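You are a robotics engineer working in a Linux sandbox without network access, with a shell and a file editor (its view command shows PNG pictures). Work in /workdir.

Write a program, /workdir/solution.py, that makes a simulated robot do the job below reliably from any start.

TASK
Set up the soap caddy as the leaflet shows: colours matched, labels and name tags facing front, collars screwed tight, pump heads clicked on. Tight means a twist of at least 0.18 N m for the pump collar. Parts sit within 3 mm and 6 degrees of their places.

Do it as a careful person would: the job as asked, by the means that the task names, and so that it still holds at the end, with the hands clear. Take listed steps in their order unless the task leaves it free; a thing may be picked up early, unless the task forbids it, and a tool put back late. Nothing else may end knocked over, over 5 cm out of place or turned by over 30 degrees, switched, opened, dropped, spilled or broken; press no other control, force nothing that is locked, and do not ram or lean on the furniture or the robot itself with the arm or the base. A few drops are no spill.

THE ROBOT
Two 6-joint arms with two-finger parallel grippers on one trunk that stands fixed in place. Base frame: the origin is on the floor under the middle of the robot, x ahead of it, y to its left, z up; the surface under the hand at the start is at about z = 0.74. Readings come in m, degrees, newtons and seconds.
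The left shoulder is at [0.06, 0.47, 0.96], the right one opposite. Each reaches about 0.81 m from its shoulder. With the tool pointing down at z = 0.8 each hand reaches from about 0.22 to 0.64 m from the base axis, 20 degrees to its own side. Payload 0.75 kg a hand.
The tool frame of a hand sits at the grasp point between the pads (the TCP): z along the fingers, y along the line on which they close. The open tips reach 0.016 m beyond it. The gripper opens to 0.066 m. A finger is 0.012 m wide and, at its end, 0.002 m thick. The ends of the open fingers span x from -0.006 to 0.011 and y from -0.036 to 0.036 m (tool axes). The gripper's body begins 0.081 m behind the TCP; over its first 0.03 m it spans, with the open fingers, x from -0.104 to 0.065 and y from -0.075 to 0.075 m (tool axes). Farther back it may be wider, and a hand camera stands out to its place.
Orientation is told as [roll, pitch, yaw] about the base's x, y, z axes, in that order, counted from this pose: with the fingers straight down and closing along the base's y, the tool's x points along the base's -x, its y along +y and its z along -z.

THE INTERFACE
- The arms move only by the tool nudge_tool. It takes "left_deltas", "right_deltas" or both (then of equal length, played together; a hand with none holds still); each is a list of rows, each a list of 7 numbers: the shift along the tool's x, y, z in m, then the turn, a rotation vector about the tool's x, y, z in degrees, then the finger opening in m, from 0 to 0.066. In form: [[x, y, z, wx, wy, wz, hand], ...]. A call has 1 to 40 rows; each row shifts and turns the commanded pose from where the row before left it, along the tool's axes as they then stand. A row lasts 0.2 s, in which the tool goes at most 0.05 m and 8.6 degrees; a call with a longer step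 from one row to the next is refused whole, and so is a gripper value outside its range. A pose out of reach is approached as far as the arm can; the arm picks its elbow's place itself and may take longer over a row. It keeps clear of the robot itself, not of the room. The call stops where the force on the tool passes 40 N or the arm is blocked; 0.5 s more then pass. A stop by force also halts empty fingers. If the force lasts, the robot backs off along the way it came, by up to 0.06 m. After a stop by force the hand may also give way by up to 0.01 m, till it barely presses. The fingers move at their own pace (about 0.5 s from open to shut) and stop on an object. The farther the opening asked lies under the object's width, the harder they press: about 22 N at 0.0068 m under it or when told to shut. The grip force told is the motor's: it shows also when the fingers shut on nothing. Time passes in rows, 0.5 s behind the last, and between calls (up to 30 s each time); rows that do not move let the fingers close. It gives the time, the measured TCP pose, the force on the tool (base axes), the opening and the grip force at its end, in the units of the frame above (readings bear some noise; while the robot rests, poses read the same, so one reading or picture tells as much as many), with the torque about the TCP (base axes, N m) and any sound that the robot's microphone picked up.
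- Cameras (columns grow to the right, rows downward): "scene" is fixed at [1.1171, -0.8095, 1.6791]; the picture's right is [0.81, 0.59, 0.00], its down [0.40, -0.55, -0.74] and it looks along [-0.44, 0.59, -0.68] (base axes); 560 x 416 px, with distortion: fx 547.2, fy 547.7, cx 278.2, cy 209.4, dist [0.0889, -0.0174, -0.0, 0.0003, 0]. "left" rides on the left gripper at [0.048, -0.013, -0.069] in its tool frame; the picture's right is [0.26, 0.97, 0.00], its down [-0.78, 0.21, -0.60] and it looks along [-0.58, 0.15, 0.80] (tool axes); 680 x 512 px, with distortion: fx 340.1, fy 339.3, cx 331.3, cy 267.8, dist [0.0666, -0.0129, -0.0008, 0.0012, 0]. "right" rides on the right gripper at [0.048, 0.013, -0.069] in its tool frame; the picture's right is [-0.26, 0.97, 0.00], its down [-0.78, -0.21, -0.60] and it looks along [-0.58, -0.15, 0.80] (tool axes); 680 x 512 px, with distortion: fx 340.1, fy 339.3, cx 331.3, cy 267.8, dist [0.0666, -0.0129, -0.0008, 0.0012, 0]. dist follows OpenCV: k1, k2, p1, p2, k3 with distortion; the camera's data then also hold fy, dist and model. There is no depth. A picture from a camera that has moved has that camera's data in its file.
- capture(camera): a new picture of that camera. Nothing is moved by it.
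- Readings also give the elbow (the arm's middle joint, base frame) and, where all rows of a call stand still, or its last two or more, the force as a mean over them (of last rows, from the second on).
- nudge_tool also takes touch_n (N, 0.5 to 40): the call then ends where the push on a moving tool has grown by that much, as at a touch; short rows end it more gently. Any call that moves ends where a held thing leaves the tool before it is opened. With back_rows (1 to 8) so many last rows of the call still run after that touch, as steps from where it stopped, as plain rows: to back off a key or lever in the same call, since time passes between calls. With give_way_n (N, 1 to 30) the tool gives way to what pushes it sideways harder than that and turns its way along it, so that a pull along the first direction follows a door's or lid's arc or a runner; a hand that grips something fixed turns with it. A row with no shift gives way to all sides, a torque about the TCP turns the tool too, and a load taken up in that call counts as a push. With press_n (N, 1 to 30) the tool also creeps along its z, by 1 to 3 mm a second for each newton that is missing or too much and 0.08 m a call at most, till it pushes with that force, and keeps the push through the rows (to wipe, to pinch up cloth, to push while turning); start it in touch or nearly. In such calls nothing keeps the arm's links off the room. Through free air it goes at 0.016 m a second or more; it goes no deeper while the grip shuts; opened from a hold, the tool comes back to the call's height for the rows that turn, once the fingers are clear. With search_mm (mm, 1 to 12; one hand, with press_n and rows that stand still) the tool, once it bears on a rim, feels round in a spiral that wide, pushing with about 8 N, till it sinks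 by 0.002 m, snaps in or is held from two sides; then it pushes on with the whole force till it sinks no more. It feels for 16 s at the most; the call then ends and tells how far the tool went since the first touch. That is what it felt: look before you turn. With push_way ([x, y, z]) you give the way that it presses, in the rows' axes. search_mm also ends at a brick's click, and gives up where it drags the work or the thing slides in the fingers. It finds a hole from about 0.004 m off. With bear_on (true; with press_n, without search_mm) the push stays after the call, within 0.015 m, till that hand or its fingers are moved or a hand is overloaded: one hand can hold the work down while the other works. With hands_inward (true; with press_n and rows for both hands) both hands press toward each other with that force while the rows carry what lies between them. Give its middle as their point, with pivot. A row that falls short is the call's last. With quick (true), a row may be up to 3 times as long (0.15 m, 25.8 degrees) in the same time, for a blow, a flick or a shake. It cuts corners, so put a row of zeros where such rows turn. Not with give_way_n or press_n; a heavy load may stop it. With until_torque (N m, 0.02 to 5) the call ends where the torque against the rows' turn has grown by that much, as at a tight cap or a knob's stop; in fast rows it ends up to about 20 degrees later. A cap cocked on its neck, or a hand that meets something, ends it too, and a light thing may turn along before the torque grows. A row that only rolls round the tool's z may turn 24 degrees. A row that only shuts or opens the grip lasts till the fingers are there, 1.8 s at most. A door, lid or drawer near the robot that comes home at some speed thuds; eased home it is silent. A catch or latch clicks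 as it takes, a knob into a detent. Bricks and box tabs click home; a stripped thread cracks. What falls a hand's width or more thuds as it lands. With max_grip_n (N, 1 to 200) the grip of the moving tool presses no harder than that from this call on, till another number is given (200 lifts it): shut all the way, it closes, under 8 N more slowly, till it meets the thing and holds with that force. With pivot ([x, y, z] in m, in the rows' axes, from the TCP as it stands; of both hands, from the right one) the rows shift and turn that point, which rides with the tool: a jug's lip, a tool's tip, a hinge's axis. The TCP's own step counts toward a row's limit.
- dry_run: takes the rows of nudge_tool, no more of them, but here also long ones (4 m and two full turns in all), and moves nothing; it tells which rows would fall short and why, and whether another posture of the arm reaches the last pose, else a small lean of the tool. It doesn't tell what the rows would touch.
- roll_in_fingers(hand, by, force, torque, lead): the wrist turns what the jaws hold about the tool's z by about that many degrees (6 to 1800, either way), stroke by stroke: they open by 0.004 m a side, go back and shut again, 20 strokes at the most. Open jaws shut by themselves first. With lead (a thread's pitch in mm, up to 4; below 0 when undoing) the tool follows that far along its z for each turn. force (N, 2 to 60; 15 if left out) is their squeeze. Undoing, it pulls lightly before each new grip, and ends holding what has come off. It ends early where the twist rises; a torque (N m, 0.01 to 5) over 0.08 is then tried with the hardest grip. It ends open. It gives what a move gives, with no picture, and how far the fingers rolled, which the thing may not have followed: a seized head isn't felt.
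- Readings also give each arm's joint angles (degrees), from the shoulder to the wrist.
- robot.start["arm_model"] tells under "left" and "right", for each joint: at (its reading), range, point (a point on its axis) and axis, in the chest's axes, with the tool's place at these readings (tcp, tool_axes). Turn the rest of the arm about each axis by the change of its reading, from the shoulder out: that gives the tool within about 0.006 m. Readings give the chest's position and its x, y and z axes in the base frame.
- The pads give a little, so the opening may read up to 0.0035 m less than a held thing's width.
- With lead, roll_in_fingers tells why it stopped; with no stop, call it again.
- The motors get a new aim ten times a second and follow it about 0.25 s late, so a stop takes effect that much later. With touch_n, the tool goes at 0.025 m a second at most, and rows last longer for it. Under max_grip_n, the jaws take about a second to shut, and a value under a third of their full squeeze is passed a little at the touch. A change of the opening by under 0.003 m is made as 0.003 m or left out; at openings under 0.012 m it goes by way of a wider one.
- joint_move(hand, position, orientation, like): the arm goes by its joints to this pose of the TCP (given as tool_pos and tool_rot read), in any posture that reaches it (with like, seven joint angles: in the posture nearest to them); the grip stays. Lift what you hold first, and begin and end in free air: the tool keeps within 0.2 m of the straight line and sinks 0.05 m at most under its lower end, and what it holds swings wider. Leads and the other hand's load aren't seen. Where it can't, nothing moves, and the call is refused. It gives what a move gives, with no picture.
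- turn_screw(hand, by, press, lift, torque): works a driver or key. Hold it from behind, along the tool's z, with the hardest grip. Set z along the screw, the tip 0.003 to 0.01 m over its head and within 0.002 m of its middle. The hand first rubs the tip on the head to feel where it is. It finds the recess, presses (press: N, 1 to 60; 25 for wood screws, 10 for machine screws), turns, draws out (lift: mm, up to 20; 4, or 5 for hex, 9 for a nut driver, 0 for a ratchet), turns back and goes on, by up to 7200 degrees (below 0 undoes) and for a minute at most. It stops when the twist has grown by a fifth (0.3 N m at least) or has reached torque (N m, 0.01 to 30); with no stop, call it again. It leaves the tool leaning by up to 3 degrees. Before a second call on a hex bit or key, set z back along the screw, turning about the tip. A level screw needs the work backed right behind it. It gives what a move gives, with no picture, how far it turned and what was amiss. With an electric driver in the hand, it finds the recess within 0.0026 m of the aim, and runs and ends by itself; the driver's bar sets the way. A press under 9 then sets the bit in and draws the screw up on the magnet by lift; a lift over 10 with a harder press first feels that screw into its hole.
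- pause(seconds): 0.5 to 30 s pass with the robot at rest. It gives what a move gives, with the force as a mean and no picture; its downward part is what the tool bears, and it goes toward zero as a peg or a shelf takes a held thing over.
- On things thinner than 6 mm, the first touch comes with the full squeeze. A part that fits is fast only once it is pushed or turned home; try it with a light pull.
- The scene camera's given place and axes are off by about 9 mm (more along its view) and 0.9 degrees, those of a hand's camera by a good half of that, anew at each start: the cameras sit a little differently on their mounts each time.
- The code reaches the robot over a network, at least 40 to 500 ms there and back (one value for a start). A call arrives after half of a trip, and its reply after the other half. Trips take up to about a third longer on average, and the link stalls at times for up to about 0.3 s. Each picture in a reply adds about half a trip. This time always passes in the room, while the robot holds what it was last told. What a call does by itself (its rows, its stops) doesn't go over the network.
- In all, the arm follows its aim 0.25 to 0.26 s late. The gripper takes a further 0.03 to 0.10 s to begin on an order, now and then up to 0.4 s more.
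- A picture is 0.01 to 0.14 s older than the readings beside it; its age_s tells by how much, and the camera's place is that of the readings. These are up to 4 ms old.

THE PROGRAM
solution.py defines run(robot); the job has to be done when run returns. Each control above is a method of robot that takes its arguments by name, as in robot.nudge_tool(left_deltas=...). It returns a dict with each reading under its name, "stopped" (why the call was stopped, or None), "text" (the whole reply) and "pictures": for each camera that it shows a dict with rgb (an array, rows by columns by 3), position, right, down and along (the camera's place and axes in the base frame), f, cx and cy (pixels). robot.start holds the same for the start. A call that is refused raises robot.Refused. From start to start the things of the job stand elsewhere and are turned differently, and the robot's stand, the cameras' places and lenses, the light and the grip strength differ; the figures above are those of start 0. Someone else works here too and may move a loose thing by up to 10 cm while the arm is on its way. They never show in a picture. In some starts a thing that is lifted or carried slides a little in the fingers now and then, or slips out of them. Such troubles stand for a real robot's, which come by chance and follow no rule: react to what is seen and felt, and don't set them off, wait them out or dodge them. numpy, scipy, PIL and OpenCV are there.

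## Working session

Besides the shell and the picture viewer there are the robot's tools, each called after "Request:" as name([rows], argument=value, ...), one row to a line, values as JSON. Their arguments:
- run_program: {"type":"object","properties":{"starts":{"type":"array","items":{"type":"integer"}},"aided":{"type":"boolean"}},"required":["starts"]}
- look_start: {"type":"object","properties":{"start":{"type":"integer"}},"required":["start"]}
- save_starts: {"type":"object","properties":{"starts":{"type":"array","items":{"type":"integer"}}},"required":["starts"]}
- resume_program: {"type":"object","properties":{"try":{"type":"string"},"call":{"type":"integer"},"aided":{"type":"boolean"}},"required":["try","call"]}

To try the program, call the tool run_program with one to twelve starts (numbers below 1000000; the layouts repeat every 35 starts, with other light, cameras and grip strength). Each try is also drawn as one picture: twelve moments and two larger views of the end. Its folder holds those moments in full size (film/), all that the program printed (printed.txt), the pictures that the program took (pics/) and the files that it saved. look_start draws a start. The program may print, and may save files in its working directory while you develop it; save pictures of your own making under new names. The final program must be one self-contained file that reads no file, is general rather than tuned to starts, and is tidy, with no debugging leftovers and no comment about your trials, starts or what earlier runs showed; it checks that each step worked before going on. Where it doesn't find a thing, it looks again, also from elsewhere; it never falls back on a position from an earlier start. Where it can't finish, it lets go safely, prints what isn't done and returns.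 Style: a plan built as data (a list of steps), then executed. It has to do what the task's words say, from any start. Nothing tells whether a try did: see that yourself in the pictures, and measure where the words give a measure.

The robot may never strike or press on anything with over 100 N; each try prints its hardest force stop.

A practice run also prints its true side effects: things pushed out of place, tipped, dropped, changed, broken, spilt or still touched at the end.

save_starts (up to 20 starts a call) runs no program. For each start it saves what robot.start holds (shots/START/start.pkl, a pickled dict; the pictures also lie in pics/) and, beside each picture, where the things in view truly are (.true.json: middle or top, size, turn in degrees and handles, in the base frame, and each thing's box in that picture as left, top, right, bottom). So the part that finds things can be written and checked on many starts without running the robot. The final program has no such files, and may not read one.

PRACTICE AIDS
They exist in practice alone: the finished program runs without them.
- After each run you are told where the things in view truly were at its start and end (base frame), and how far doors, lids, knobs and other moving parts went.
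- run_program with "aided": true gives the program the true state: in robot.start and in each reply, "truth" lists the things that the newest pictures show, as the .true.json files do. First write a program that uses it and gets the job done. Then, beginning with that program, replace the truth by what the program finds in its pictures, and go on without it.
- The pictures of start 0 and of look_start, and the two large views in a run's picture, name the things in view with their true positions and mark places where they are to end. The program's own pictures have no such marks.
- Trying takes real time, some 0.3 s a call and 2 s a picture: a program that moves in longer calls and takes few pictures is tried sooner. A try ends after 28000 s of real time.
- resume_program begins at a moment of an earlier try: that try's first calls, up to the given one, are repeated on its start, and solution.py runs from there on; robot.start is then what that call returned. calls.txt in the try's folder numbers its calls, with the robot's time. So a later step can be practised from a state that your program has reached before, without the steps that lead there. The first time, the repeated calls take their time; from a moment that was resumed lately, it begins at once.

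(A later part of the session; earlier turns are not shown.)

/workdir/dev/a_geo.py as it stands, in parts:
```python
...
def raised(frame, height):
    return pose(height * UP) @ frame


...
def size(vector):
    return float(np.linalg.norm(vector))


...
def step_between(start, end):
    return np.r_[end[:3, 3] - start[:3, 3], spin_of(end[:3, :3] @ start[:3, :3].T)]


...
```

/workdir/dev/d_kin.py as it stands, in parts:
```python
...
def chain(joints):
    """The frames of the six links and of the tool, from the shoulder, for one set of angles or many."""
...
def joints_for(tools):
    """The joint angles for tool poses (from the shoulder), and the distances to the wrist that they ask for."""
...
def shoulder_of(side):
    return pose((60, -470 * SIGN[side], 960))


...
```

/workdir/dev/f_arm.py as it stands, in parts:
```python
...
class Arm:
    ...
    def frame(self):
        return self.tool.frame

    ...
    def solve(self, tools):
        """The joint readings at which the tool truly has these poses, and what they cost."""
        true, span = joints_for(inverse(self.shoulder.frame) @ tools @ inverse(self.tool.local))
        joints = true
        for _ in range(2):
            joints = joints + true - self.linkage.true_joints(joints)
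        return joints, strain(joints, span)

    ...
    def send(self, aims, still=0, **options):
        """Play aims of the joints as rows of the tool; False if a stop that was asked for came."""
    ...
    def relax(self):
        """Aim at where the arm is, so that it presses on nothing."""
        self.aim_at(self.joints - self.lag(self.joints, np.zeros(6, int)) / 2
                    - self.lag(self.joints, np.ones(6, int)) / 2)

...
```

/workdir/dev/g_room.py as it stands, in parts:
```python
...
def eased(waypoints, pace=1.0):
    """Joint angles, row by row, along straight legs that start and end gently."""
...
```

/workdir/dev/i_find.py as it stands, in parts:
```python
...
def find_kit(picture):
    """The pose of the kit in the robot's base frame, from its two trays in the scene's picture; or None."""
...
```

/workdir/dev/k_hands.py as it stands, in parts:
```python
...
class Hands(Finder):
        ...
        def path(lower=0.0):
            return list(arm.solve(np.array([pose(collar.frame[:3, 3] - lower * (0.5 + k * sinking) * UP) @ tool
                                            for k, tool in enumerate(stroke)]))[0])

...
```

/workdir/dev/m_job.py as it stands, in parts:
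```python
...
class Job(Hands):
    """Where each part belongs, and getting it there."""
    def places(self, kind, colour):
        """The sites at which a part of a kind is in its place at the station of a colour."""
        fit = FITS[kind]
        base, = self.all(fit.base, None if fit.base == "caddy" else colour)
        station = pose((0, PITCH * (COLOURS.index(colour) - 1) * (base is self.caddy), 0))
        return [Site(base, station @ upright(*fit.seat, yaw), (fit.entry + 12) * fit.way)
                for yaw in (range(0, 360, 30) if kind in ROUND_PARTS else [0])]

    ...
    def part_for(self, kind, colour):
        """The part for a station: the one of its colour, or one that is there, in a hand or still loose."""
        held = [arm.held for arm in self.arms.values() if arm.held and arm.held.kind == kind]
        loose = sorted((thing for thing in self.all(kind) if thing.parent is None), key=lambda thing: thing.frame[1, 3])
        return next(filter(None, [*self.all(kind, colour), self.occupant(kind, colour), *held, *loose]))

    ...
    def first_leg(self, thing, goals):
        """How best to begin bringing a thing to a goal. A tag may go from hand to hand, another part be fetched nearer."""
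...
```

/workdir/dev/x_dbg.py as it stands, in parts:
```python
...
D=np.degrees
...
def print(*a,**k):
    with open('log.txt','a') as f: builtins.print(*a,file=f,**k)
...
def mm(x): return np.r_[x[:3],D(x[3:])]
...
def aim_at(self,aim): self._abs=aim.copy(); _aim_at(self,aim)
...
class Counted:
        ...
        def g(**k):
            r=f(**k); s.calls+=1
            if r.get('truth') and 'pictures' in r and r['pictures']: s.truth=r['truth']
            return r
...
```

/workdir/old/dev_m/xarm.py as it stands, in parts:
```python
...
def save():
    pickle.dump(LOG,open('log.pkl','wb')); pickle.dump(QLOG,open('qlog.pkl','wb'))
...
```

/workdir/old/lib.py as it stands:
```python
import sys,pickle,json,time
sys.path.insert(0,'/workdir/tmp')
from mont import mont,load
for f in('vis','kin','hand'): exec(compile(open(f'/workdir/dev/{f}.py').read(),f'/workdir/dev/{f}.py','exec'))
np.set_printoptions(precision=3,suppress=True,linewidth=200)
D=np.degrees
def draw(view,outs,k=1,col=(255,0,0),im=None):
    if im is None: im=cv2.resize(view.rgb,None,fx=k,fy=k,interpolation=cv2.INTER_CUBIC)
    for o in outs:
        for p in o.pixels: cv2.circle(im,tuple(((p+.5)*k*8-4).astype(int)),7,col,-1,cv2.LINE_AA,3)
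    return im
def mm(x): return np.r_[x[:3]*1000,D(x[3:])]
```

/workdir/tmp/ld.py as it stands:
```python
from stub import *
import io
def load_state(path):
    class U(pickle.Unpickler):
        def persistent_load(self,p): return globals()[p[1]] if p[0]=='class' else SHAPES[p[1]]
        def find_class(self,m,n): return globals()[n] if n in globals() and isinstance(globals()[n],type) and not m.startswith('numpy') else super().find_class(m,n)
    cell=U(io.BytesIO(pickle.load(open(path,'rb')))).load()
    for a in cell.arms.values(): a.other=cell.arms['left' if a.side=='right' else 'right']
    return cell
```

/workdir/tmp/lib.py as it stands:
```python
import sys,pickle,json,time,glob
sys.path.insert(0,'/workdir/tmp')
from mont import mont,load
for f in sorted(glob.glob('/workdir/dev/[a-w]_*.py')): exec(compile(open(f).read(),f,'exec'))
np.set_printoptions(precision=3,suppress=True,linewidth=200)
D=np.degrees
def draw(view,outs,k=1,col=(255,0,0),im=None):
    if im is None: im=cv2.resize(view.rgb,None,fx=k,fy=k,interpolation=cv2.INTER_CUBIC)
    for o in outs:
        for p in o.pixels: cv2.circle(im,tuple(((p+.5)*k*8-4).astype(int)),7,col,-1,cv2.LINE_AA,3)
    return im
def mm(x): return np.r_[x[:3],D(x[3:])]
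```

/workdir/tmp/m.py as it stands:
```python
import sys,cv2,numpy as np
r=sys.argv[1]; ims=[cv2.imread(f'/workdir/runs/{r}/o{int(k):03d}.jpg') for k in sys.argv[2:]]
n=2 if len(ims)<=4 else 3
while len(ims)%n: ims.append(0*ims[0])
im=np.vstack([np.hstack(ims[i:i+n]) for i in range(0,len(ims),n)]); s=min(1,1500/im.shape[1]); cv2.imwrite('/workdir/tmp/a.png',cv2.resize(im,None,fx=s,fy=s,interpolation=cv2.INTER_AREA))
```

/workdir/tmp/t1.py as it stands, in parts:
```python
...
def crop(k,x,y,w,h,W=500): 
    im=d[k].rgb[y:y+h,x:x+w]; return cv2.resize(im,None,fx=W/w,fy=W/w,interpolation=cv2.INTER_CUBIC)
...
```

View /workdir/tmp/b.png

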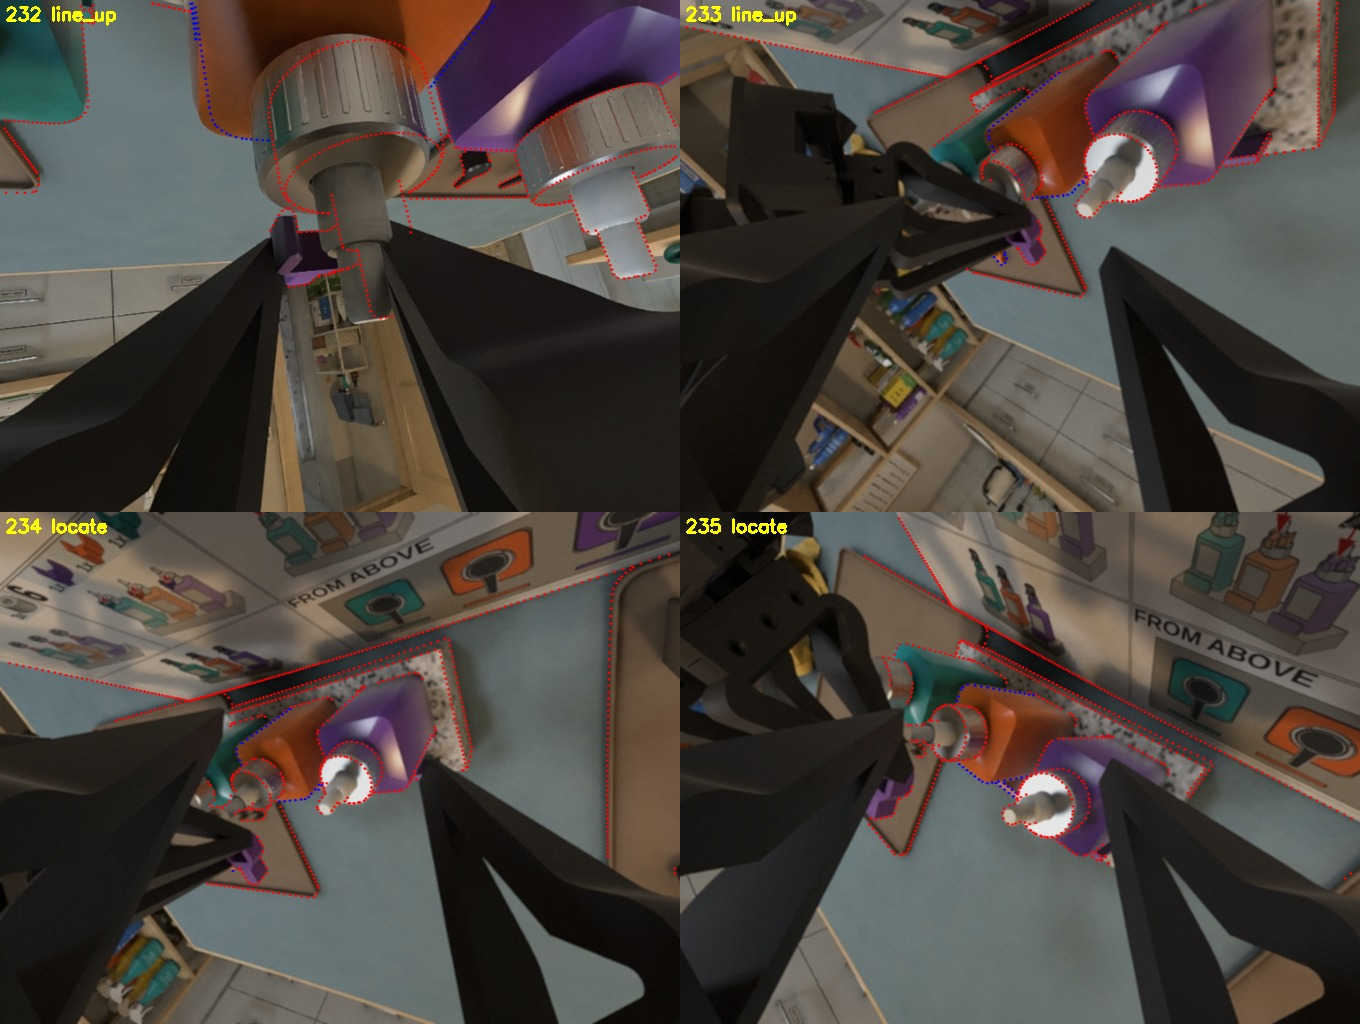

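View /workdir/tmp/a.png

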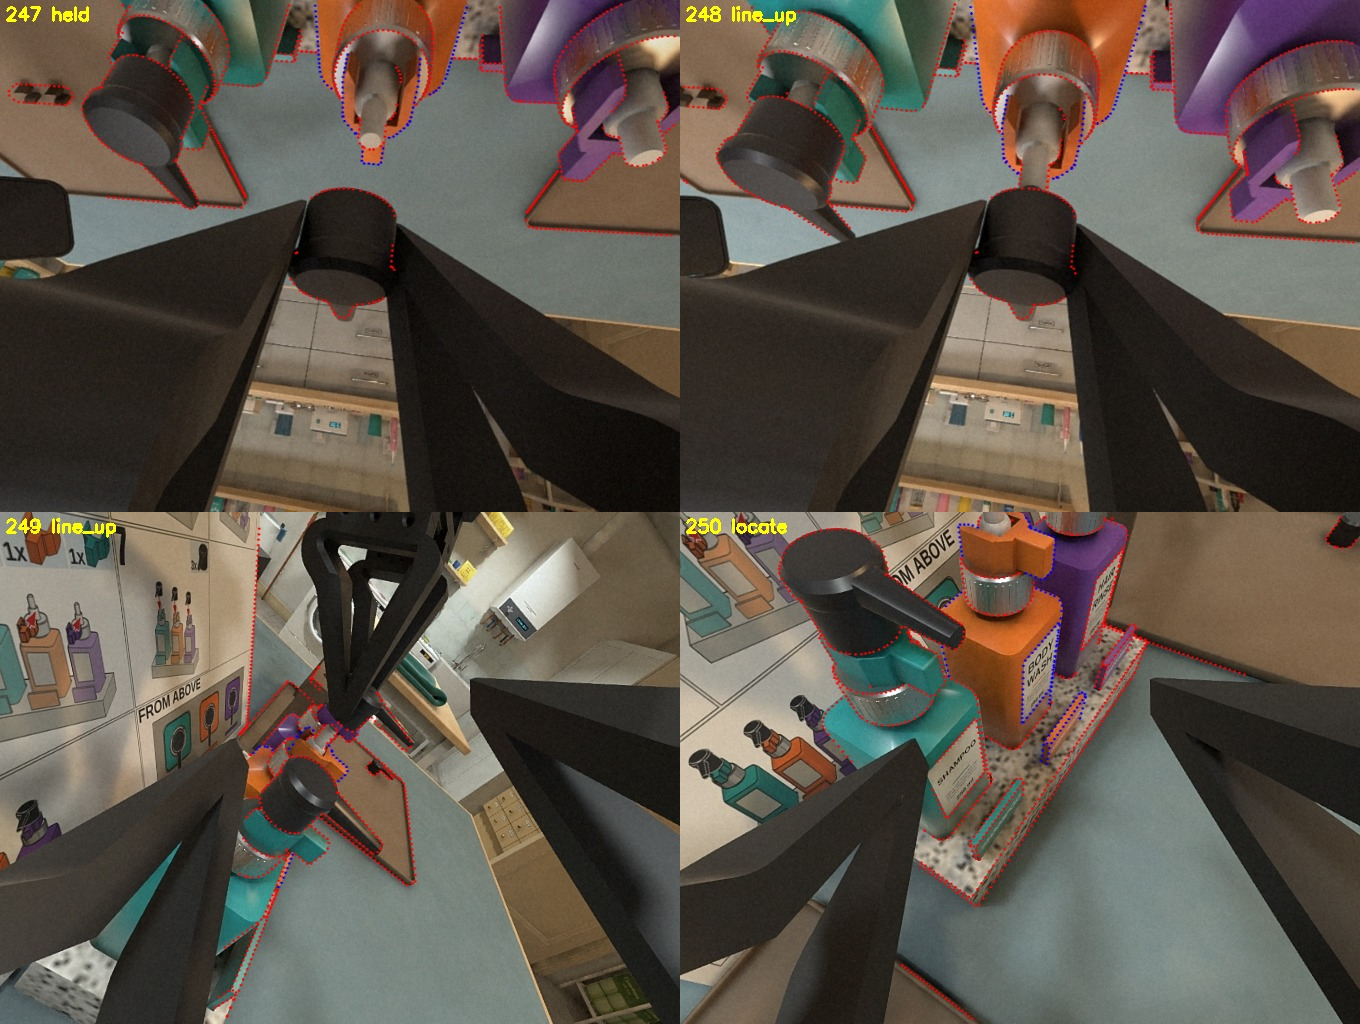

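```bash
cd /workdir/tmp; python3 m.py 051_start54 292 294 298 303; ls ../runs/051_start54 | head -20; ls ../runs/051_start54/film
```

```text
calls.txt
film
film.png
log.txt
looks.pkl
o001.jpg
o002.jpg
o003.jpg
o004.jpg
o005.jpg
o006.jpg
o007.jpg
o008.jpg
o009.jpg
o010.jpg
o011.jpg
o012.jpg
o013.jpg
o014.jpg
o015.jpg
00_0s.png
01_95s.png
02_180s.png
03_237s.png
04_329s.png
05_481s.png
06_674s.png
07_922s.png
08_1269s.png
09_1492s.png
10_1745s.png
11_1951s.png
```

View /workdir/tmp/a.png

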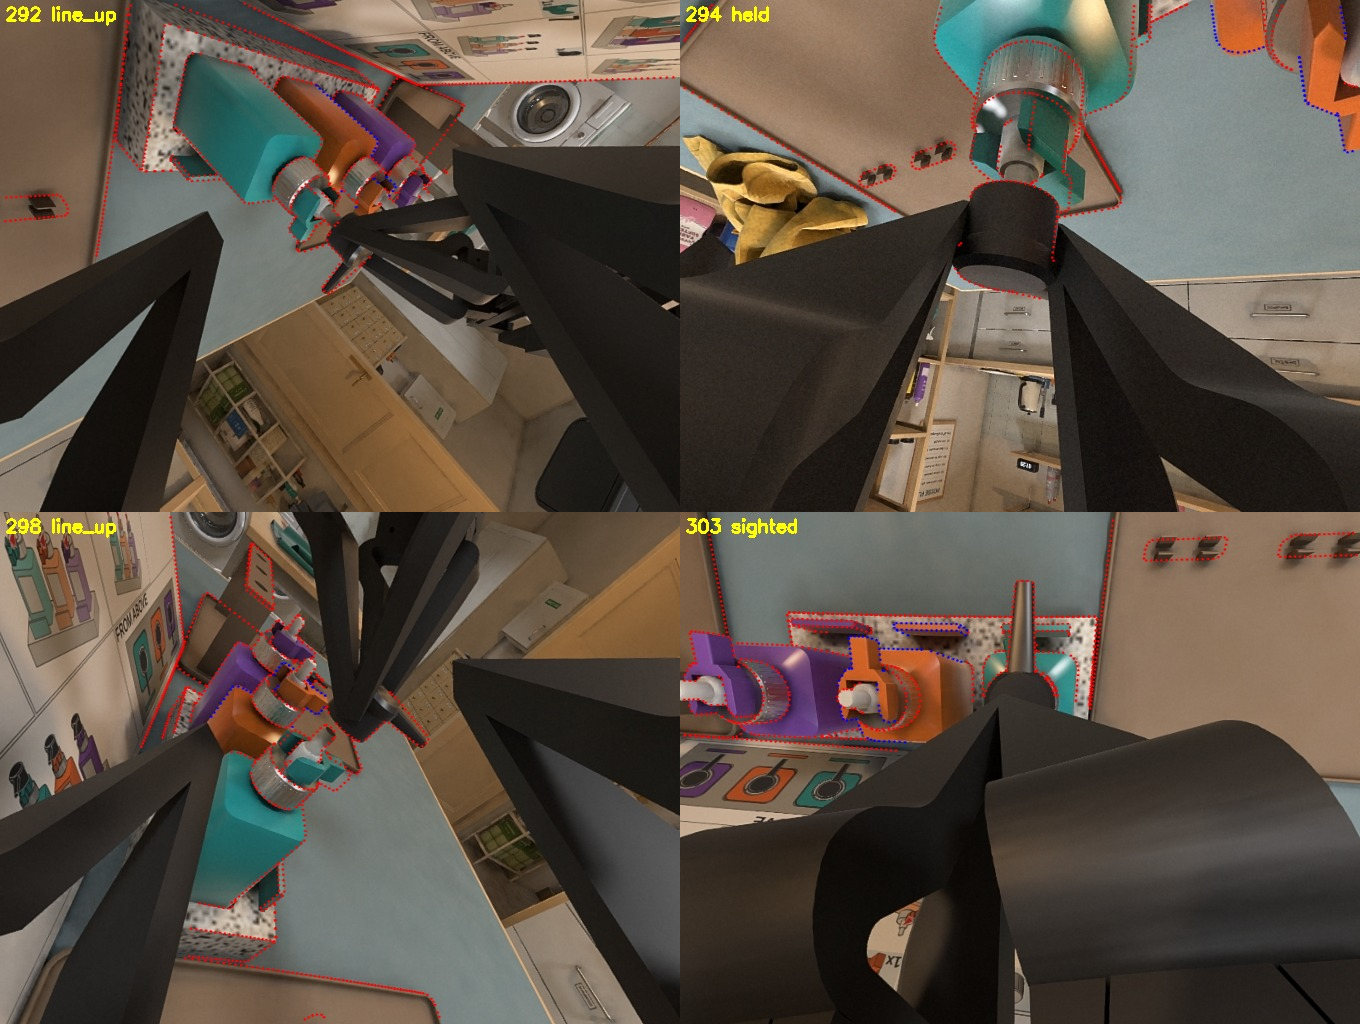

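```bash
cd /workdir; grep -a -A48 "click 18" runs/051_start54/log.txt | sed -E 's/\[ +/[/g; s/  +/ /g' | cut -c1-130 | head -24; ls runs/051_start54/pics | tail -8;  ls runs/051_start54/o3*
```

```text
 click 18 [1.75 1.61 3.18 0.19 -0.37 0.19] t=1870.3 F=[2. 2.1 27.5] M=[0.08 -0.1 -0.04] w=0.0/23.5
 look 303 sighted tool [0.3 -0.25 0.21 0.02 -0.05 0.04] r caddy:0.77 0.4s
 clicked False [-0.11 -0.39 144.69 0.04 0.03 0.41]
TROUBLE click a head onto the teal bottle : the head does not click on 1009
 look 304 sighted tool [-0.03 -0.11 0.1 0.01 0.02 0.01] r caddy:0.78 0.4s
 click 4 [0.59 0.52 2.68 0.31 0.11 -0.14] t=1881.4 F=[0.5 0.4 10.6] M=[-0.09 0.12 -0.07] w=0.0/23.8
 click 8 [1.13 0.34 3.38 0.21 0.28 0.2 ] t=1882.2 F=[0.4 1.8 16.5] M=[-0.11 0.07 -0.06] w=0.0/23.1
 click 12 [1.63 0.68 3.81 0.26 0.07 -0.06] t=1883.0 F=[0. -0.2 21.7] M=[-0.13 -0.01 -0.05] w=0.0/23.3
 click 15 [1.75 1.06 4.02 0.22 0.01 -0.01] t=1883.9 F=[-0.5 -1.2 23.9] M=[0.01 -0.2 0. ] w=0.0/22.9
 click 18 [1.89 1.48 4.35 0.28 -0.1 0.03] t=1884.7 F=[-0.4 -0.1 27.4] M=[0.08 -0.11 0.03] w=0.0/24.0
 look 305 sighted tool [0.2 -0.21 0.28 -0. -0.05 0.02] r caddy:0.77 0.4s
 clicked False [-0.1 -0.48 144.79 0.07 -0.14 0.1 ]
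TROUBLE click a head onto the teal bottle : the head does not click on 1023
 look 306 sighted tool [0.01 -0.02 -0.15 0.01 0.01 0.04] r caddy:0.78 0.4s
 click 4 [1.18 1.14 1.99 0.22 -0.32 0.02] t=1899.2 F=[3.5 4.2 0.5] M=[0.01 0.06 -0.04] w=0.0/24.2
 click 8 [2.2 1.66 3.19 0.32 -0.33 -0.03] t=1900.0 F=[3.8 3.8 9. ] M=[-0.09 0.04 -0.04] w=0.0/23.4
 click 12 [2.83 2. 3.62 0.33 -0.5 0.26] t=1900.8 F=[1.6 1.1 10. ] M=[0.14 -0.08 0.04] w=0.0/23.6
 click 15 [3.23 2.58 3.93 0.23 -0.34 0.19] t=1901.7 F=[4. 3.4 15.9] M=[0.01 -0.02 -0.01] w=0.0/23.5
 click 18 [4.01 2.81 4.17 0.39 -0.68 0.27] t=1902.5 F=[3.7 2.4 18.3] M=[-0.05 -0.03 -0.05] w=0.0/23.5
 look 307 sighted tool [0.24 -0.19 0.2 -0.02 -0.06 0.02] r caddy:0.77 0.4s
 clicked False [-0.12 -0.6 144.64 0.09 -0.29 -0.24]
TROUBLE click a head onto the teal bottle : the head does not click on 1040
 look 308 sighted tool [0. -0.04 0.3 0.04 0. 0.01] r caddy:0.78 collar:0.40 0.6s
 click 4 [1.13 -1.2 2.9 0.01 -0.19 -0.19] t=1919.2 F=[0.6 1. 8.3] M=[-0.1 0.05 0. ] w=0.0/23.8
989_right.json
989_right.png
993_right.json
993_right.png
995_right.json
995_right.png
998_left.json
998_left.png
runs/051_start54/o300.jpg
runs/051_start54/o301.jpg
runs/051_start54/o302.jpg
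runs/051_start54/o303.jpg
runs/051_start54/o304.jpg
runs/051_start54/o305.jpg
runs/051_start54/o306.jpg
runs/051_start54/o307.jpg
runs/051_start54/o308.jpg
runs/051_start54/o309.jpg
runs/051_start54/o310.jpg
runs/051_start54/o311.jpg
```

```bash
cd /workdir/runs/051_start54; python3 -c "
from PIL import Image
import glob
a=Image.open('film.png'); print(a.size)
ims=[Image.open(f'o{k}.jpg') for k in (299,300,301)]
W=Image.new('RGB',(1360,1024))
for i,m in enumerate(ims): W.paste(m,((i%2)*680,(i//2)*512))
W.paste(Image.open('pics/989_right.png').crop((150,130,490,386)).resize((680,512),Image.LANCZOS),(680,512))
W.save('/workdir/tmp/a.png')"
```

```text
(1280, 1000)
```

View /workdir/tmp/a.png

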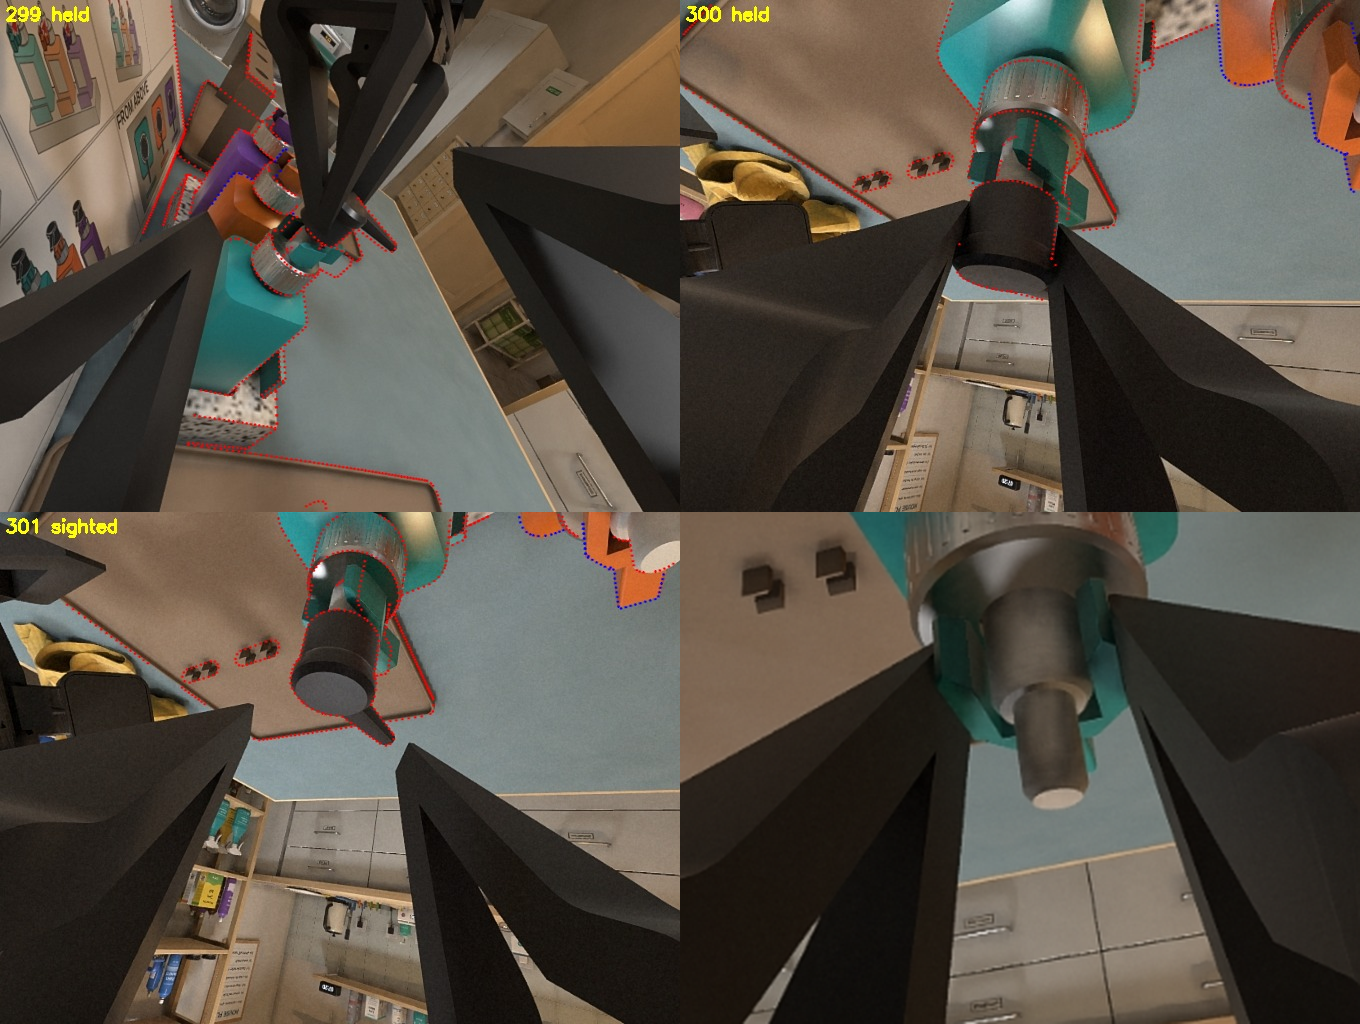

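```bash
cd /workdir/runs/051_start54; grep -an "" calls.txt | sed -n '958,976p' | cut -c1-260; cd /workdir; for s in 66 82 40; do grep -aE "^ +(reach|down|press|click|clicked) " runs/051_start$s/log.txt | sed -E 's/\[ +/[/g; s/  +/ /g' | cut -c1-110; echo; done
```

```text
958:958 1805.1 s nudge_tool
959:959 1805.2 s capture
960:960 1805.4 s capture
961:961 1807.9 s nudge_tool
962:962 1808.0 s capture
963:963 1808.5 s capture
964:964 1810.1 s nudge_tool
965:965 1811.1 s nudge_tool
966:966 1812.1 s nudge_tool
967:967 1813.8 s nudge_tool
968:968 1814.6 s joint_move
969:969 1815.4 s joint_move
970:970 1816.2 s nudge_tool
971:971 1816.4 s capture
972:972 1816.5 s capture
973:973 1819.5 s nudge_tool
974:974 1820.7 s nudge_tool
975:975 1824.5 s nudge_tool
976:976 1824.7 s capture
 reach [1.75 -0.6 19.77 -0.15 -0.46 0.03]
 down [-0.03 -0.59 11.11 -0.25 0. 0.31]
 press 3 [0.24 -0.07 8.9 -0.42 0.32 0.03] t=1931.7 F=[0.4 0.4 4.9] M=[-0.05 -0.1 -0.04] w=23.8/25.4 
 press 6 [0.02 0.09 4.66 -0.35 0.19 0.27] t=1932.7 F=[5.4 -4.7 12. ] M=[-0.01 0.08 0.01] w=23.8/26.1 
 press 9 [-1.22 1.52 0.44 -0.08 0.33 0.24] t=1933.7 F=[5.8 -4.2 13.6] M=[0.01 0. 0.05] w=23.8/26.1 
 reach [0.3 -0.41 17.95 0. 0. -0.03]
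 down [0.32 -0.51 9.91 0.02 -0.08 0.08]
 press 3 [0.35 -0.02 4.32 -0.2 -0.25 0.13] t=2020.8 F=[2.8 -1.7 10.1] M=[0.02 0.02 0.01] w=24.2/26.1 
 press 6 [0.37 0.19 3.22 -0.2 -0.25 0.14] t=2021.7 F=[3.6 -3.5 14.8] M=[0.01 -0.06 0.04] w=24.2/26.1 
 press 9 [-0.44 0.63 -0.78 -0.12 -0.03 0.18] t=2022.7 F=[4.9 -3.7 16.7] M=[-0.05 0. 0.05] w=24.2/25.6 
 reach [-0.15 0.57 16.23 0.07 0.18 0.4 ]
 down [0.61 0.15 9.88 0.01 -0.04 0.17]
 press 3 [-0.84 0.3 5.71 -0.1 0.05 -0.22] t=2072.1 F=[0.8 0.4 7.1] M=[0.09 0.08 0.02] w=24.2/26.2 
 press 6 [-0.6 0.21 3.61 -0.07 0.15 -0.16] t=2073.0 F=[-1.4 1.7 12.8] M=[0.07 0.14 -0.01] w=24.2/26.0 
 press 9 [-0.62 0.41 -0.69 0.15 0.31 -0.03] t=2073.9 F=[-0.8 1.4 16. ] M=[-0.04 0.09 0.02] w=24.2/26.3 

 reach [1.01 -1.2 18.06 -0.4 -0.38 -0.18]
 down [0.56 -0.41 11.71 -0.1 -0.22 -0.17]
 press 3 [-0.16 0.28 6.15 0.04 -0.15 0.02] t=1681.4 F=[3.4 -7.6 8.6] M=[0.02 0.06 0.02] w=24.0/28.8 
 press 6 [-0.37 -0.19 5.37 -0.08 -0.13 -0.02] t=1682.4 F=[2.8 -4.4 11. ] M=[0.01 0.04 0.03] w=24.0/29.4 
 press 9 [-1.25 1.55 0.81 0.34 0.03 -0.07] t=1683.5 F=[3.1 -4.2 12.4] M=[-0.05 0.01 0.07] w=24.0/28.9 
 reach [-0.06 0.38 15.98 -0.08 0.12 0.03]
 down [-0.71 0.04 10.64 0.18 0.35 0.18]
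 press 3 [-0.23 0.05 8.3 0.18 0.14 0.34] t=1783.5 F=[0.7 -1.2 4.7] M=[-0.01 -0.03 0.01] w=24.0/29.1 
 press 6 [-0.47 0.06 4.24 0.08 0.11 0.1 ] t=1784.5 F=[1. 0.2 10.9] M=[-0.09 -0.02 -0.03] w=24.0/29.1 
 press 9 [-0.86 0.5 0.03 0.4 0.4 0.1 ] t=1785.6 F=[0.4 0.3 12.6] M=[-0.08 -0.07 -0.04] w=24.0/28.6 
 reach [1.04 -1.78 18.71 -0.39 -0.32 -0.03]
 down [0.59 0.9 11.78 -0.12 -0.1 -0.06]
 press 3 [0.6 0.86 9.65 -0.04 -0.13 -0.06] t=1837.5 F=[-0.5 0.2 4.3] M=[0.06 0.02 -0.03] w=22.2/28.7 
 press 6 [-0.08 0.35 5.75 0.02 0.02 -0.04] t=1838.5 F=[2.1 -1.8 9. ] M=[0.06 0.07 -0.01] w=22.2/29.2 
 press 9 [0.3 -0.08 4.26 -0.11 -0.12 -0.02] t=1839.6 F=[1.8 -2.2 15.7] M=[0.01 0.06 -0.03] w=22.2/28.7 
 press 12 [0.27 -0.1 0.15 -0.06 -0.09 -0.05] t=1840.6 F=[5. -3.9 17.5] M=[0.05 0.04 0.04] w=22.2/28.3 

 reach [0.53 0.2 15.89 -0.1 0.17 0.11]
 down [-0.45 -0.84 10.07 -0.18 -0.04 -0.15]
 press 3 [-0.64 -0.07 5.61 0.06 -0.13 -0.28] t=1565.3 F=[1.9 -5.6 7.4] M=[0.1 -0.05 0.06] w=24.5/33.1 
 press 6 [-0.05 -0.3 4.38 -0.1 -0.33 -0.27] t=1566.3 F=[0.4 -1.8 11.6] M=[-0.06 -0.06 0. ] w=24.5/32.9 
 press 9 [-0.35 0.6 -0.57 0.09 -0.04 -0.12] t=1567.4 F=[1.3 -2.9 14.2] M=[-0.08 -0.18 -0.03] w=24.5/33.2 
```

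```bash
cd /workdir; ls -t exp | head -40; grep -l "joint_move\|aim_at" exp/* | head; for s in 40 43 54 58 63 66 82 92 100 103 104; do grep -aE "^ +own " runs/051_start$s/log.txt | sed -E 's/\[ +/[/g; s/  +/ /g' | awk '{gsub(/\[/,""); printf "%s/%s/%s ", $2,$3,$4}' | python3 -c "
import sys
o=[]
for w in sys.stdin.read().split():
    x,y,z=map(float,w.split('/'))
    if x>15: e=(x-26,y,z)
    else: e=(x,y,z-min((22,34,119.5,43,21.6),key=lambda t:abs(t-z)))
    o.append('%.0f'%(sum(v*v for v in e)**.5))
print($s,' '.join(o))"; done
```

```text
full.py
e32.py
e31.py
e30.py
e29.py
e27.py
e28.py
e26.py
e25.py
e24.py
e23.py
e22.py
e21.py
e20.py
e19.py
e18.py
e17.py
e16.py
e15.py
e14.py
e13.py
e10.py
e12.py
e11.py
e9.py
e8.py
e7.py
e6.py
e5.py
exp/e11.py
exp/e13.py
exp/e14.py
40 1 3 2 2 5 2 5 5 3 5 4 1 1 2 3 1 1 1 1 4
43 4 2 1 3 3 3 2 5 1 2 3 2 2
54 1 1 4 1 1 1 9 7 2 6 2 1 2 2 4 4 7 3
58 2 1 2 1 0 1 6 2 3 4 3 1 2 0 1
63 1 3 2 7 1 4 2 2 3 2 2 1 3
66 1 1 2 3 3 3 1 5 3 2 2 2 4 2 3 1 2 2 2 1
82 2 5 2 3 4 4 6 3 3 2 1 2 4 4 1 2 5 2 3
92 1 1 1 4 1 3 5 5 1 2 2 1 2 3 3
100 2 1 2 3 3 2 4 2 1 3 2 2 1
103 3 1 6 4 2 2 4 5 3 3 3 4 3 1
104 6 1 1 2 3 4 7 2 4 3 2 2
```

```bash
cd /workdir; cat exp/e13.py | head -40; ls runs | head -60 | tr '\n' ' '; cat build.sh
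```

```text
def run(robot):
    robot=Counted(robot); cell=load_state('/workdir/runs/013_start7/s0.pkl',robot); R=cell.arms['right']; L=cell.arms['left']; caddy=cell.all('caddy')[0]
    b=cell.all('bottle','orange')[0]; R.learnt*=0
    sweep(L,raised(eye_pose(L,(20,12,70),260,75,25,180),70)); L.line(eye_pose(L,(20,12,70),260,75,25,180)); look(cell,L,'obs')
    G=grasp((0,0,111),leaning(22,205,1),4)
    R.grip(45); sweep(R,raised(b.frame@G,70)); look(cell,R,'hover'); R.line(raised(b.frame@G,20)); look(cell,R,'hover')
    R.line(raised(b.frame@G,6)); look(cell,R,'hover')
    rehearse(R,b.frame@G,FINGERTIP,-UP); look(cell,R,'at'); print(rel(b,R.tool,inverse(G)))
    R.grip(0); print(state(R))
    b.attach(R.tool); R.held=b; b.loosen(spread(.7,1),(0,0,111))
    look(cell,R,'gripped'); print(rel(b,R.tool,inverse(G)))
    R.line(raised(R.frame,20),pace=10); print(state(R)); b.loosen(spread(.3,1),(0,0,111)); look(cell,R,'lifted'); print(rel(b,R.tool,inverse(G)))
    seat=upright(POCKET_X,0,CADDY_TOP)
    goal=lambda x,y,h,yaw=0: caddy.frame@seat@upright(x,y,h,yaw)@inverse(b.local)
    R.line(raised(R.frame,40),goal(0,0,30)); look(cell,R,'over'); R.line(goal(0,0,8)); look(cell,R,'over'); print(rel(b,R.tool,inverse(G)),rel(b,caddy,seat))
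    look(cell,L,'obs'); print(rel(b,R.tool,inverse(G)),rel(b,caddy,seat),'axis in tool',b.local[:3,2],'neck',carry(b.local,(0,0,111)))
    look(cell,R,'over'); print(rel(b,R.tool,inverse(G)),rel(b,caddy,seat))
    save_state(cell,'s1')
    for x,y in((0,0),(1,0),(-1,0),(0,1),(0,-1),(2,0),(0,-2)):
        print('OFFSET',x,y)
        up=rehearse(R,goal(x,y,2.5),b.local[:3,3],-UP)
        b.loosen(spread(.1,.3),(0,0,111)); look(cell,R,'own'); look(cell,L,'obs'); print('rel',rel(b,caddy,seat))
        R.stroke(goal(x,y,-2),up); print('entry',rel(b,caddy,seat),state(R))
        q=R.solve(goal(x,y,-6))[0]; R.aim_at(q-R.lag(q,R.ways)); print('deeper',rel(b,caddy,seat),state(R))
        b.loosen(spread(.1,.5),(0,0,111)); caddy.loosen(flat(.3,.2)); look(cell,R,'own'); look(cell,L,'obs'); print('rel',rel(b,caddy,seat))
        R.line(raised(R.frame,14),pace=4,free=False); b.loosen(spread(.1,.5),(0,0,111)); caddy.loosen(flat(.3,.2)); look(cell,R,'own'); look(cell,L,'obs')
    save_log()
002_start1 004_start0 005_start7 006_start7 007_start7 008_start7 009_start7 010_start7 011_start7 012_start7 013_start7 014_start7 015_start7 016_start7 017_start7 018_start7 019_start7 020_start7 021_start7 022_start7 023_start7 024_start7 025_start7 026_start7 027_start7 028_start7 029_start7 030_start7 031_start7 032_start7 033_start7 034_start7 035_start7 036_start7 037_start7 038_start7 039_start22 039_start7 039_start8 040_start7 041_start7 042_start7 043_start7 044_start7 045_start8 046_start1 046_start17 046_start22 046_start8 047_start7 047_start8 048_start35 048_start36 048_start47 048_start52 048_start65 048_start68 049_start52 050_start100 050_start103 #!/bin/bash
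# build.sh [experiment file]
cd /workdir
if [ -n "$1" ]; then cat dev/[a-w]_*.py dev/x_dbg.py $1 > solution.py; else cat dev/[a-w]_*.py > solution.py; fi
python3 -m py_compile solution.py
```

```bash
cd /workdir/tmp; cat > r6.py <<'E'
from ld import *
cell=load_state('/workdir/runs/051_start54/s25.pkl')
t=cell.part_for('head','teal'); g=cell.places('head','teal'); leg=cell.first_leg(t,g); a=leg.arm
for h in (0,20,60):
    q,c=a.solve(raised(g[0].frame@leg.hold.tool,h)); print(np.degrees(q).round(1),c,size(chain(q)[4][:3,3]))
print(np.degrees(a.learnt))
E
python3 r6.py; cat > ../exp/e33.py <<'E'
def run(robot):
    robot=Counted(robot); cell=Job(robot,find_kit(robot.start['pictures']['scene'])); a=cell.arms['left']; a.relax()
    for name,q0 in (('far',Q_FAR),('mid',Q_FAR+np.radians([0,-12,25,0,0,0]))):
        T=chain(q0)[6]; J=lambda h: joints_for(raised(T,h))[0]
        a.send(list(eased([a.aim,J(40)])),still=1); print(name,'span',joints_for(T)[1])
        def show(w,q): print('  ',w,'joints-aim',D(a.joints-q),'tool',mm(step_between(chain(q)[6],chain(a.joints)[6]))[:3],a.reply['time'])
        show('fly',J(40))
        for way in ('nudge','joint','nudge','joint'):
            for h,hs in ((20,(33,26,20)),(15,(15,)),(12,(12,)),(9,(9,)),(6,(6,)),(40,(15,25,33,40))):
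                if way=='nudge': a.send([J(x) for x in hs],still=1)
                else: a.aim_at(J(h))
                show(f'{way} {h}',J(h))
E
```

```text
[-51.4  55.9  36.2   5.7  50.5  -9.2] 0.5981806609370424 591.6781520021133
[-51.4  55.9  32.4   5.4  54.3  -8.7] 0.7900983014698775 595.6992936044344
[-51.4  61.   14.6   4.9  66.9  -7.5] inf 605.68316168176
[[-0.084 -0.165  0.104  0.535  0.306 -0.13 ]
 [-0.128 -0.059  0.004  0.144 -0.061 -0.316]]
```

```bash
cd /workdir; sed -i 's/^def run(robot):/Q_FAR=np.radians([-45,45,40,5.7,55,-9.2])\ndef run(robot):/' exp/e33.py; ./build.sh exp/e33.py; cd tmp; python3 -c "
from stub import *
q=np.radians([-45,45,40,5.7,55,-9.2]); T=chain(q)[6]
for h in (0,10,20,40): print(joints_for(raised(T,h))[1], (shoulder_of('left')@raised(T,h))[:3,3])
q=q+np.radians([0,-12,25,0,0,0]); T=chain(q)[6]; print(joints_for(T)[1],(shoulder_of('left')@T)[:3,3])"
```

```text
587.0495080690556 [ 553.53    -0.553 1003.678]
590.4609664838897 [ 553.53    -0.553 1013.678]
594.021195714478 [ 553.53    -0.553 1023.678]
601.5772909543679 [ 553.53    -0.553 1043.678]
540.6453637990255 [496.86   56.117 960.037]
```

Request:
run_program(starts=[54], aided=true)

```text
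start 54: the program ran to its end; ended at 57 s after 51 calls; force stops 0; side effects: none; picture: runs/052_start54/film.png
truly, at the start (base frame, m): square pump bottle middle [0.526, -0.247, 0.803], turned 98.0 degrees; name tag middle [0.621, -0.162, 0.762], turned 90.0 degrees; dip tube pump middle [0.504, 0.261, 0.819], turned 90.0 degrees; lock clip middle [0.703, -0.332, 0.75], turned 90.0 degrees; square pump bottle middle [0.526, -0.162, 0.803], turned 84.0 degrees; name tag middle [0.621, -0.332, 0.762], turned 90.0 degrees; dip tube pump middle [0.504, 0.333, 0.819], turned 90.0 degrees; lock clip middle [0.703, -0.247, 0.75], turned 90.0 degrees; square pump bottle middle [0.526, -0.332, 0.803], turned 94.0 degrees; name tag middle [0.621, -0.247, 0.762], turned 90.0 degrees; dip tube pump middle [0.504, 0.405, 0.819], turned 90.0 degrees; lock clip middle [0.703, -0.162, 0.75], turned 90.0 degrees; pump collar middle [0.601, 0.248, 0.752], turned 90.0 degrees; press-on pump head middle [0.694, 0.251, 0.754], turned 105.0 degrees; pump collar middle [0.615, 0.324, 0.752], turned -75.0 degrees; press-on pump head middle [0.694, 0.33, 0.754], turned 80.0 degrees
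truly, at the end (base frame, m): square pump bottle middle [0.526, -0.247, 0.803], turned 98.0 degrees; name tag middle [0.621, -0.162, 0.762], turned 90.0 degrees; dip tube pump middle [0.504, 0.261, 0.819], turned 90.0 degrees; lock clip middle [0.703, -0.332, 0.75], turned 90.0 degrees; square pump bottle middle [0.526, -0.162, 0.803], turned 84.0 degrees; name tag middle [0.621, -0.332, 0.762], turned 90.0 degrees; dip tube pump middle [0.504, 0.333, 0.819], turned 90.0 degrees; lock clip middle [0.703, -0.247, 0.75], turned 90.0 degrees; square pump bottle middle [0.526, -0.332, 0.803], turned 94.0 degrees; name tag middle [0.621, -0.247, 0.762], turned 90.0 degrees; dip tube pump middle [0.504, 0.405, 0.819], turned 90.0 degrees; lock clip middle [0.703, -0.162, 0.75], turned 90.0 degrees; pump collar middle [0.601, 0.248, 0.752], turned 90.0 degrees; press-on pump head middle [0.694, 0.251, 0.754], turned 105.0 degrees; pump collar middle [0.615, 0.324, 0.752], turned -75.0 degrees; press-on pump head middle [0.694, 0.33, 0.754], turned 80.0 degrees
```

```bash
cd /workdir; sed -E 's/\[ +/[/g; s/  +/ /g; s/joints-aim//' runs/052_start54/log.txt | cut -c1-120
```

```text
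far span 587.0495080690556
 fly  [0.11 1.96 -1.98 -0.12 1.45 -0.12] tool [1.58 -0.05 -12.19] 5.2
 nudge 20  [0.09 3. -1.18 -0.34 1.34 0.14] tool [1. -0.58 -30.09] 6.7
 nudge 15  [0.08 3.32 -1.82 -0.3 1.62 0.07] tool [1.52 -0.99 -29.67] 7.7
 nudge 12  [0.1 2.87 -0.9 -0.35 1.06 0.16] tool [0.98 -0.46 -29.89] 8.7
 nudge 9  [0.1 3. -1.25 -0.38 1.38 0.17] tool [0.88 -0.36 -29.58] 9.7
 nudge 6  [0.09 3.03 -1.7 -0.33 1.76 0.12] tool [0.9 -0.27 -27.38] 10.8
 nudge 40  [0.07 1.18 -0.56 -0.01 0.72 0.07] tool [0.91 0.43 -11.56] 12.4
 joint 20  [0.08 2.34 0.11 -0.29 0.32 0.4 ] tool [0.7 -0.55 -29.48] 13.4
 joint 15  [0.09 2.66 -0.19 -0.27 0.5 0.38] tool [0.93 -0.5 -31.45] 14.2
 joint 12  [0.08 2.68 -0.37 -0.32 0.66 0.44] tool [0.71 -0.47 -30.78] 15.1
 joint 9  [0.08 2.62 -0.28 -0.28 0.56 0.42] tool [0.71 -0.37 -30.48] 15.9
 joint 6  [0.09 2.43 0.09 -0.3 0.36 0.41] tool [0.4 0.04 -30.48] 16.8
 joint 40  [0.06 0.54 0.85 0.06 -0.01 -0.02] tool [0.42 0.92 -12.48] 17.8
 nudge 20  [0.08 2.5 -0.07 -0.22 0.53 0.34] tool [0.83 -0.3 -30.47] 19.3
 nudge 15  [0.08 2.21 0.57 -0.19 0.12 0.25] tool [0.42 0.23 -30.88] 20.4
 nudge 12  [0.07 2.38 -0.36 -0.2 0.78 0.27] tool [0.52 0.02 -27.38] 21.4
 nudge 9  [0.06 2.53 -0.36 -0.2 0.7 0.3 ] tool [0.61 -0.17 -29.09] 22.4
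 nudge 6  [0.07 2.54 -0.08 -0.22 0.47 0.34] tool [0.51 -0.08 -30.67] 23.4
 nudge 40  [0.05 0.37 1.24 0.11 -0.26 -0.14] tool [0.31 0.91 -12.77] 25.1
 joint 20  [0.07 2.45 0.05 -0.22 0.43 0.33] tool [0.72 -0.39 -30.47] 26.0
 joint 15  [0.07 2.61 -0.24 -0.28 0.51 0.41] tool [0.8 -0.68 -30.48] 26.9
 joint 12  [0.05 2.7 -0.28 -0.24 0.55 0.35] tool [0.7 -0.66 -31.38] 27.7
 joint 9  [0.07 2.63 -0.23 -0.26 0.55 0.35] tool [0.61 -0.38 -30.86] 28.6
 joint 6  [0.08 2.49 0.08 -0.22 0.35 0.33] tool [0.5 0.02 -31.08] 29.4
 joint 40  [0.04 0.43 1.12 -0.01 -0.26 0.06] tool [0.19 0.43 -12.68] 30.5
mid span 540.6453637990255
 fly  [-0.09 2.36 -0.38 0.1 0.75 0.06] tool [-0.31 -0.45 -23.25] 32.7
 nudge 20  [-0.07 2.1 -0.63 0.04 0.8 0.1 ] tool [-0.23 -0.45 -19.06] 34.2
 nudge 15  [-0.07 2.02 -0.33 0.06 0.63 0.08] tool [-0.74 0.05 -19.95] 35.2
 nudge 12  [-0.08 1.9 -0.57 0.04 0.83 0.13] tool [-0.63 -0.14 -17.43] 36.2
 nudge 9  [-0.09 1.82 -0.27 0.07 0.69 0.08] tool [-1.22 0.35 -18.33] 37.2
 nudge 6  [-0.08 1.75 -0.21 0.08 0.5 0.07] tool [-0.93 0.25 -17.63] 38.3
 nudge 40  [-0.08 2.16 0.74 0.29 0. -0.16] tool [-1.02 1.05 -27.52] 39.9
 joint 20  [-0.06 1.93 0.09 0.11 0.46 0.16] tool [-1.21 0.83 -21.53] 40.8
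 joint 15  [-0.08 1.8 -0.07 0.06 0.49 0.07] tool [-1.2 0.33 -19.15] 41.6
 joint 12  [-0.07 1.72 -0.22 0.04 0.56 0.12] tool [-0.92 0.24 -17.42] 42.5
 joint 9  [-0.06 1.67 0.04 0.08 0.4 0.08] tool [-1.23 0.75 -18.33] 43.3
 joint 6  [-0.06 1.54 -0.02 0.09 0.47 0.07] tool [-1.22 0.84 -16.72] 44.1
 joint 40  [-0.07 2.04 0.92 0.32 -0.19 -0.22] tool [-0.94 1.16 -27.23] 45.1
 nudge 20  [-0.07 1.81 -0.34 0.14 0.64 0.07] tool [-0.45 0.08 -17.63] 46.5
 nudge 15  [-0.07 1.69 -0.06 0.07 0.47 0.12] tool [-1.04 0.44 -18.04] 47.5
 nudge 12  [-0.07 1.63 -0.34 0.12 0.66 0.01] tool [-0.63 0.26 -15.73] 48.5
 nudge 9  [-0.08 1.56 -0.13 0.11 0.52 0.03] tool [-1.06 0.47 -16.23] 49.5
 nudge 6  [-0.08 1.47 -0.37 0.09 0.58 0.07] tool [-0.57 -0.01 -13.74] 50.6
 nudge 40  [-0.09 1.85 1.21 0.3 -0.14 -0.22] tool [-1.92 1.95 -27.25] 52.2
 joint 20  [-0.09 1.7 -0.21 0.14 0.56 0.06] tool [-0.73 0.16 -17.23] 53.1
 joint 15  [-0.06 1.6 0.03 0.08 0.43 0.08] tool [-1.13 0.65 -17.62] 53.9
 joint 12  [-0.07 1.49 -0.09 0.05 0.52 0.12] tool [-1.2 0.44 -15.74] 54.8
 joint 9  [-0.07 1.4 -0.21 0.1 0.5 0.09] tool [-0.74 0.26 -14.05] 55.6
 joint 6  [-0.08 1.34 -0.03 0.09 0.4 0.06] tool [-1.14 0.46 -14.44] 56.4
 joint 40  [-0.09 1.79 0.83 0.33 -0.15 -0.22] tool [-0.91 1.04 -24.04] 57.4
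```

```bash
cd /workdir/runs/051_start54; python3 -c "
from PIL import Image
import pickle,glob,os
fs=sorted(glob.glob('pics/*.png'),key=lambda f:int(os.path.basename(f).split('_')[0]))
import json
print([os.path.basename(f) for f in fs[-34:]])
W=Image.new('RGB',(1360,512))
W.paste(Image.open('o292.jpg').crop((250,140,420,268)).resize((680,512),Image.LANCZOS),(0,0))
W.paste(Image.open('o298.jpg').crop((230,180,400,308)).resize((680,512),Image.LANCZOS),(680,0))
W.save('/workdir/tmp/a.png')"
```

```text
['978_right.png', '980_right.png', '981_left.png', '988_left.png', '989_right.png', '993_right.png', '995_right.png', '998_left.png', '1000_left.png', '1004_left.png', '1008_left.png', '1011_right.png', '1012_left.png', '1014_left.png', '1015_right.png', '1023_right.png', '1024_left.png', '1028_right.png', '1029_left.png', '1031_left.png', '1032_right.png', '1040_right.png', '1041_left.png', '1046_left.png', '1050_right.png', '1062_right.png', '1066_right.png', '1076_right.png', '1081_right.png', '1093_right.png', '1099_right.png', '1111_right.png', '1115_right.png', '1126_right.png']
```

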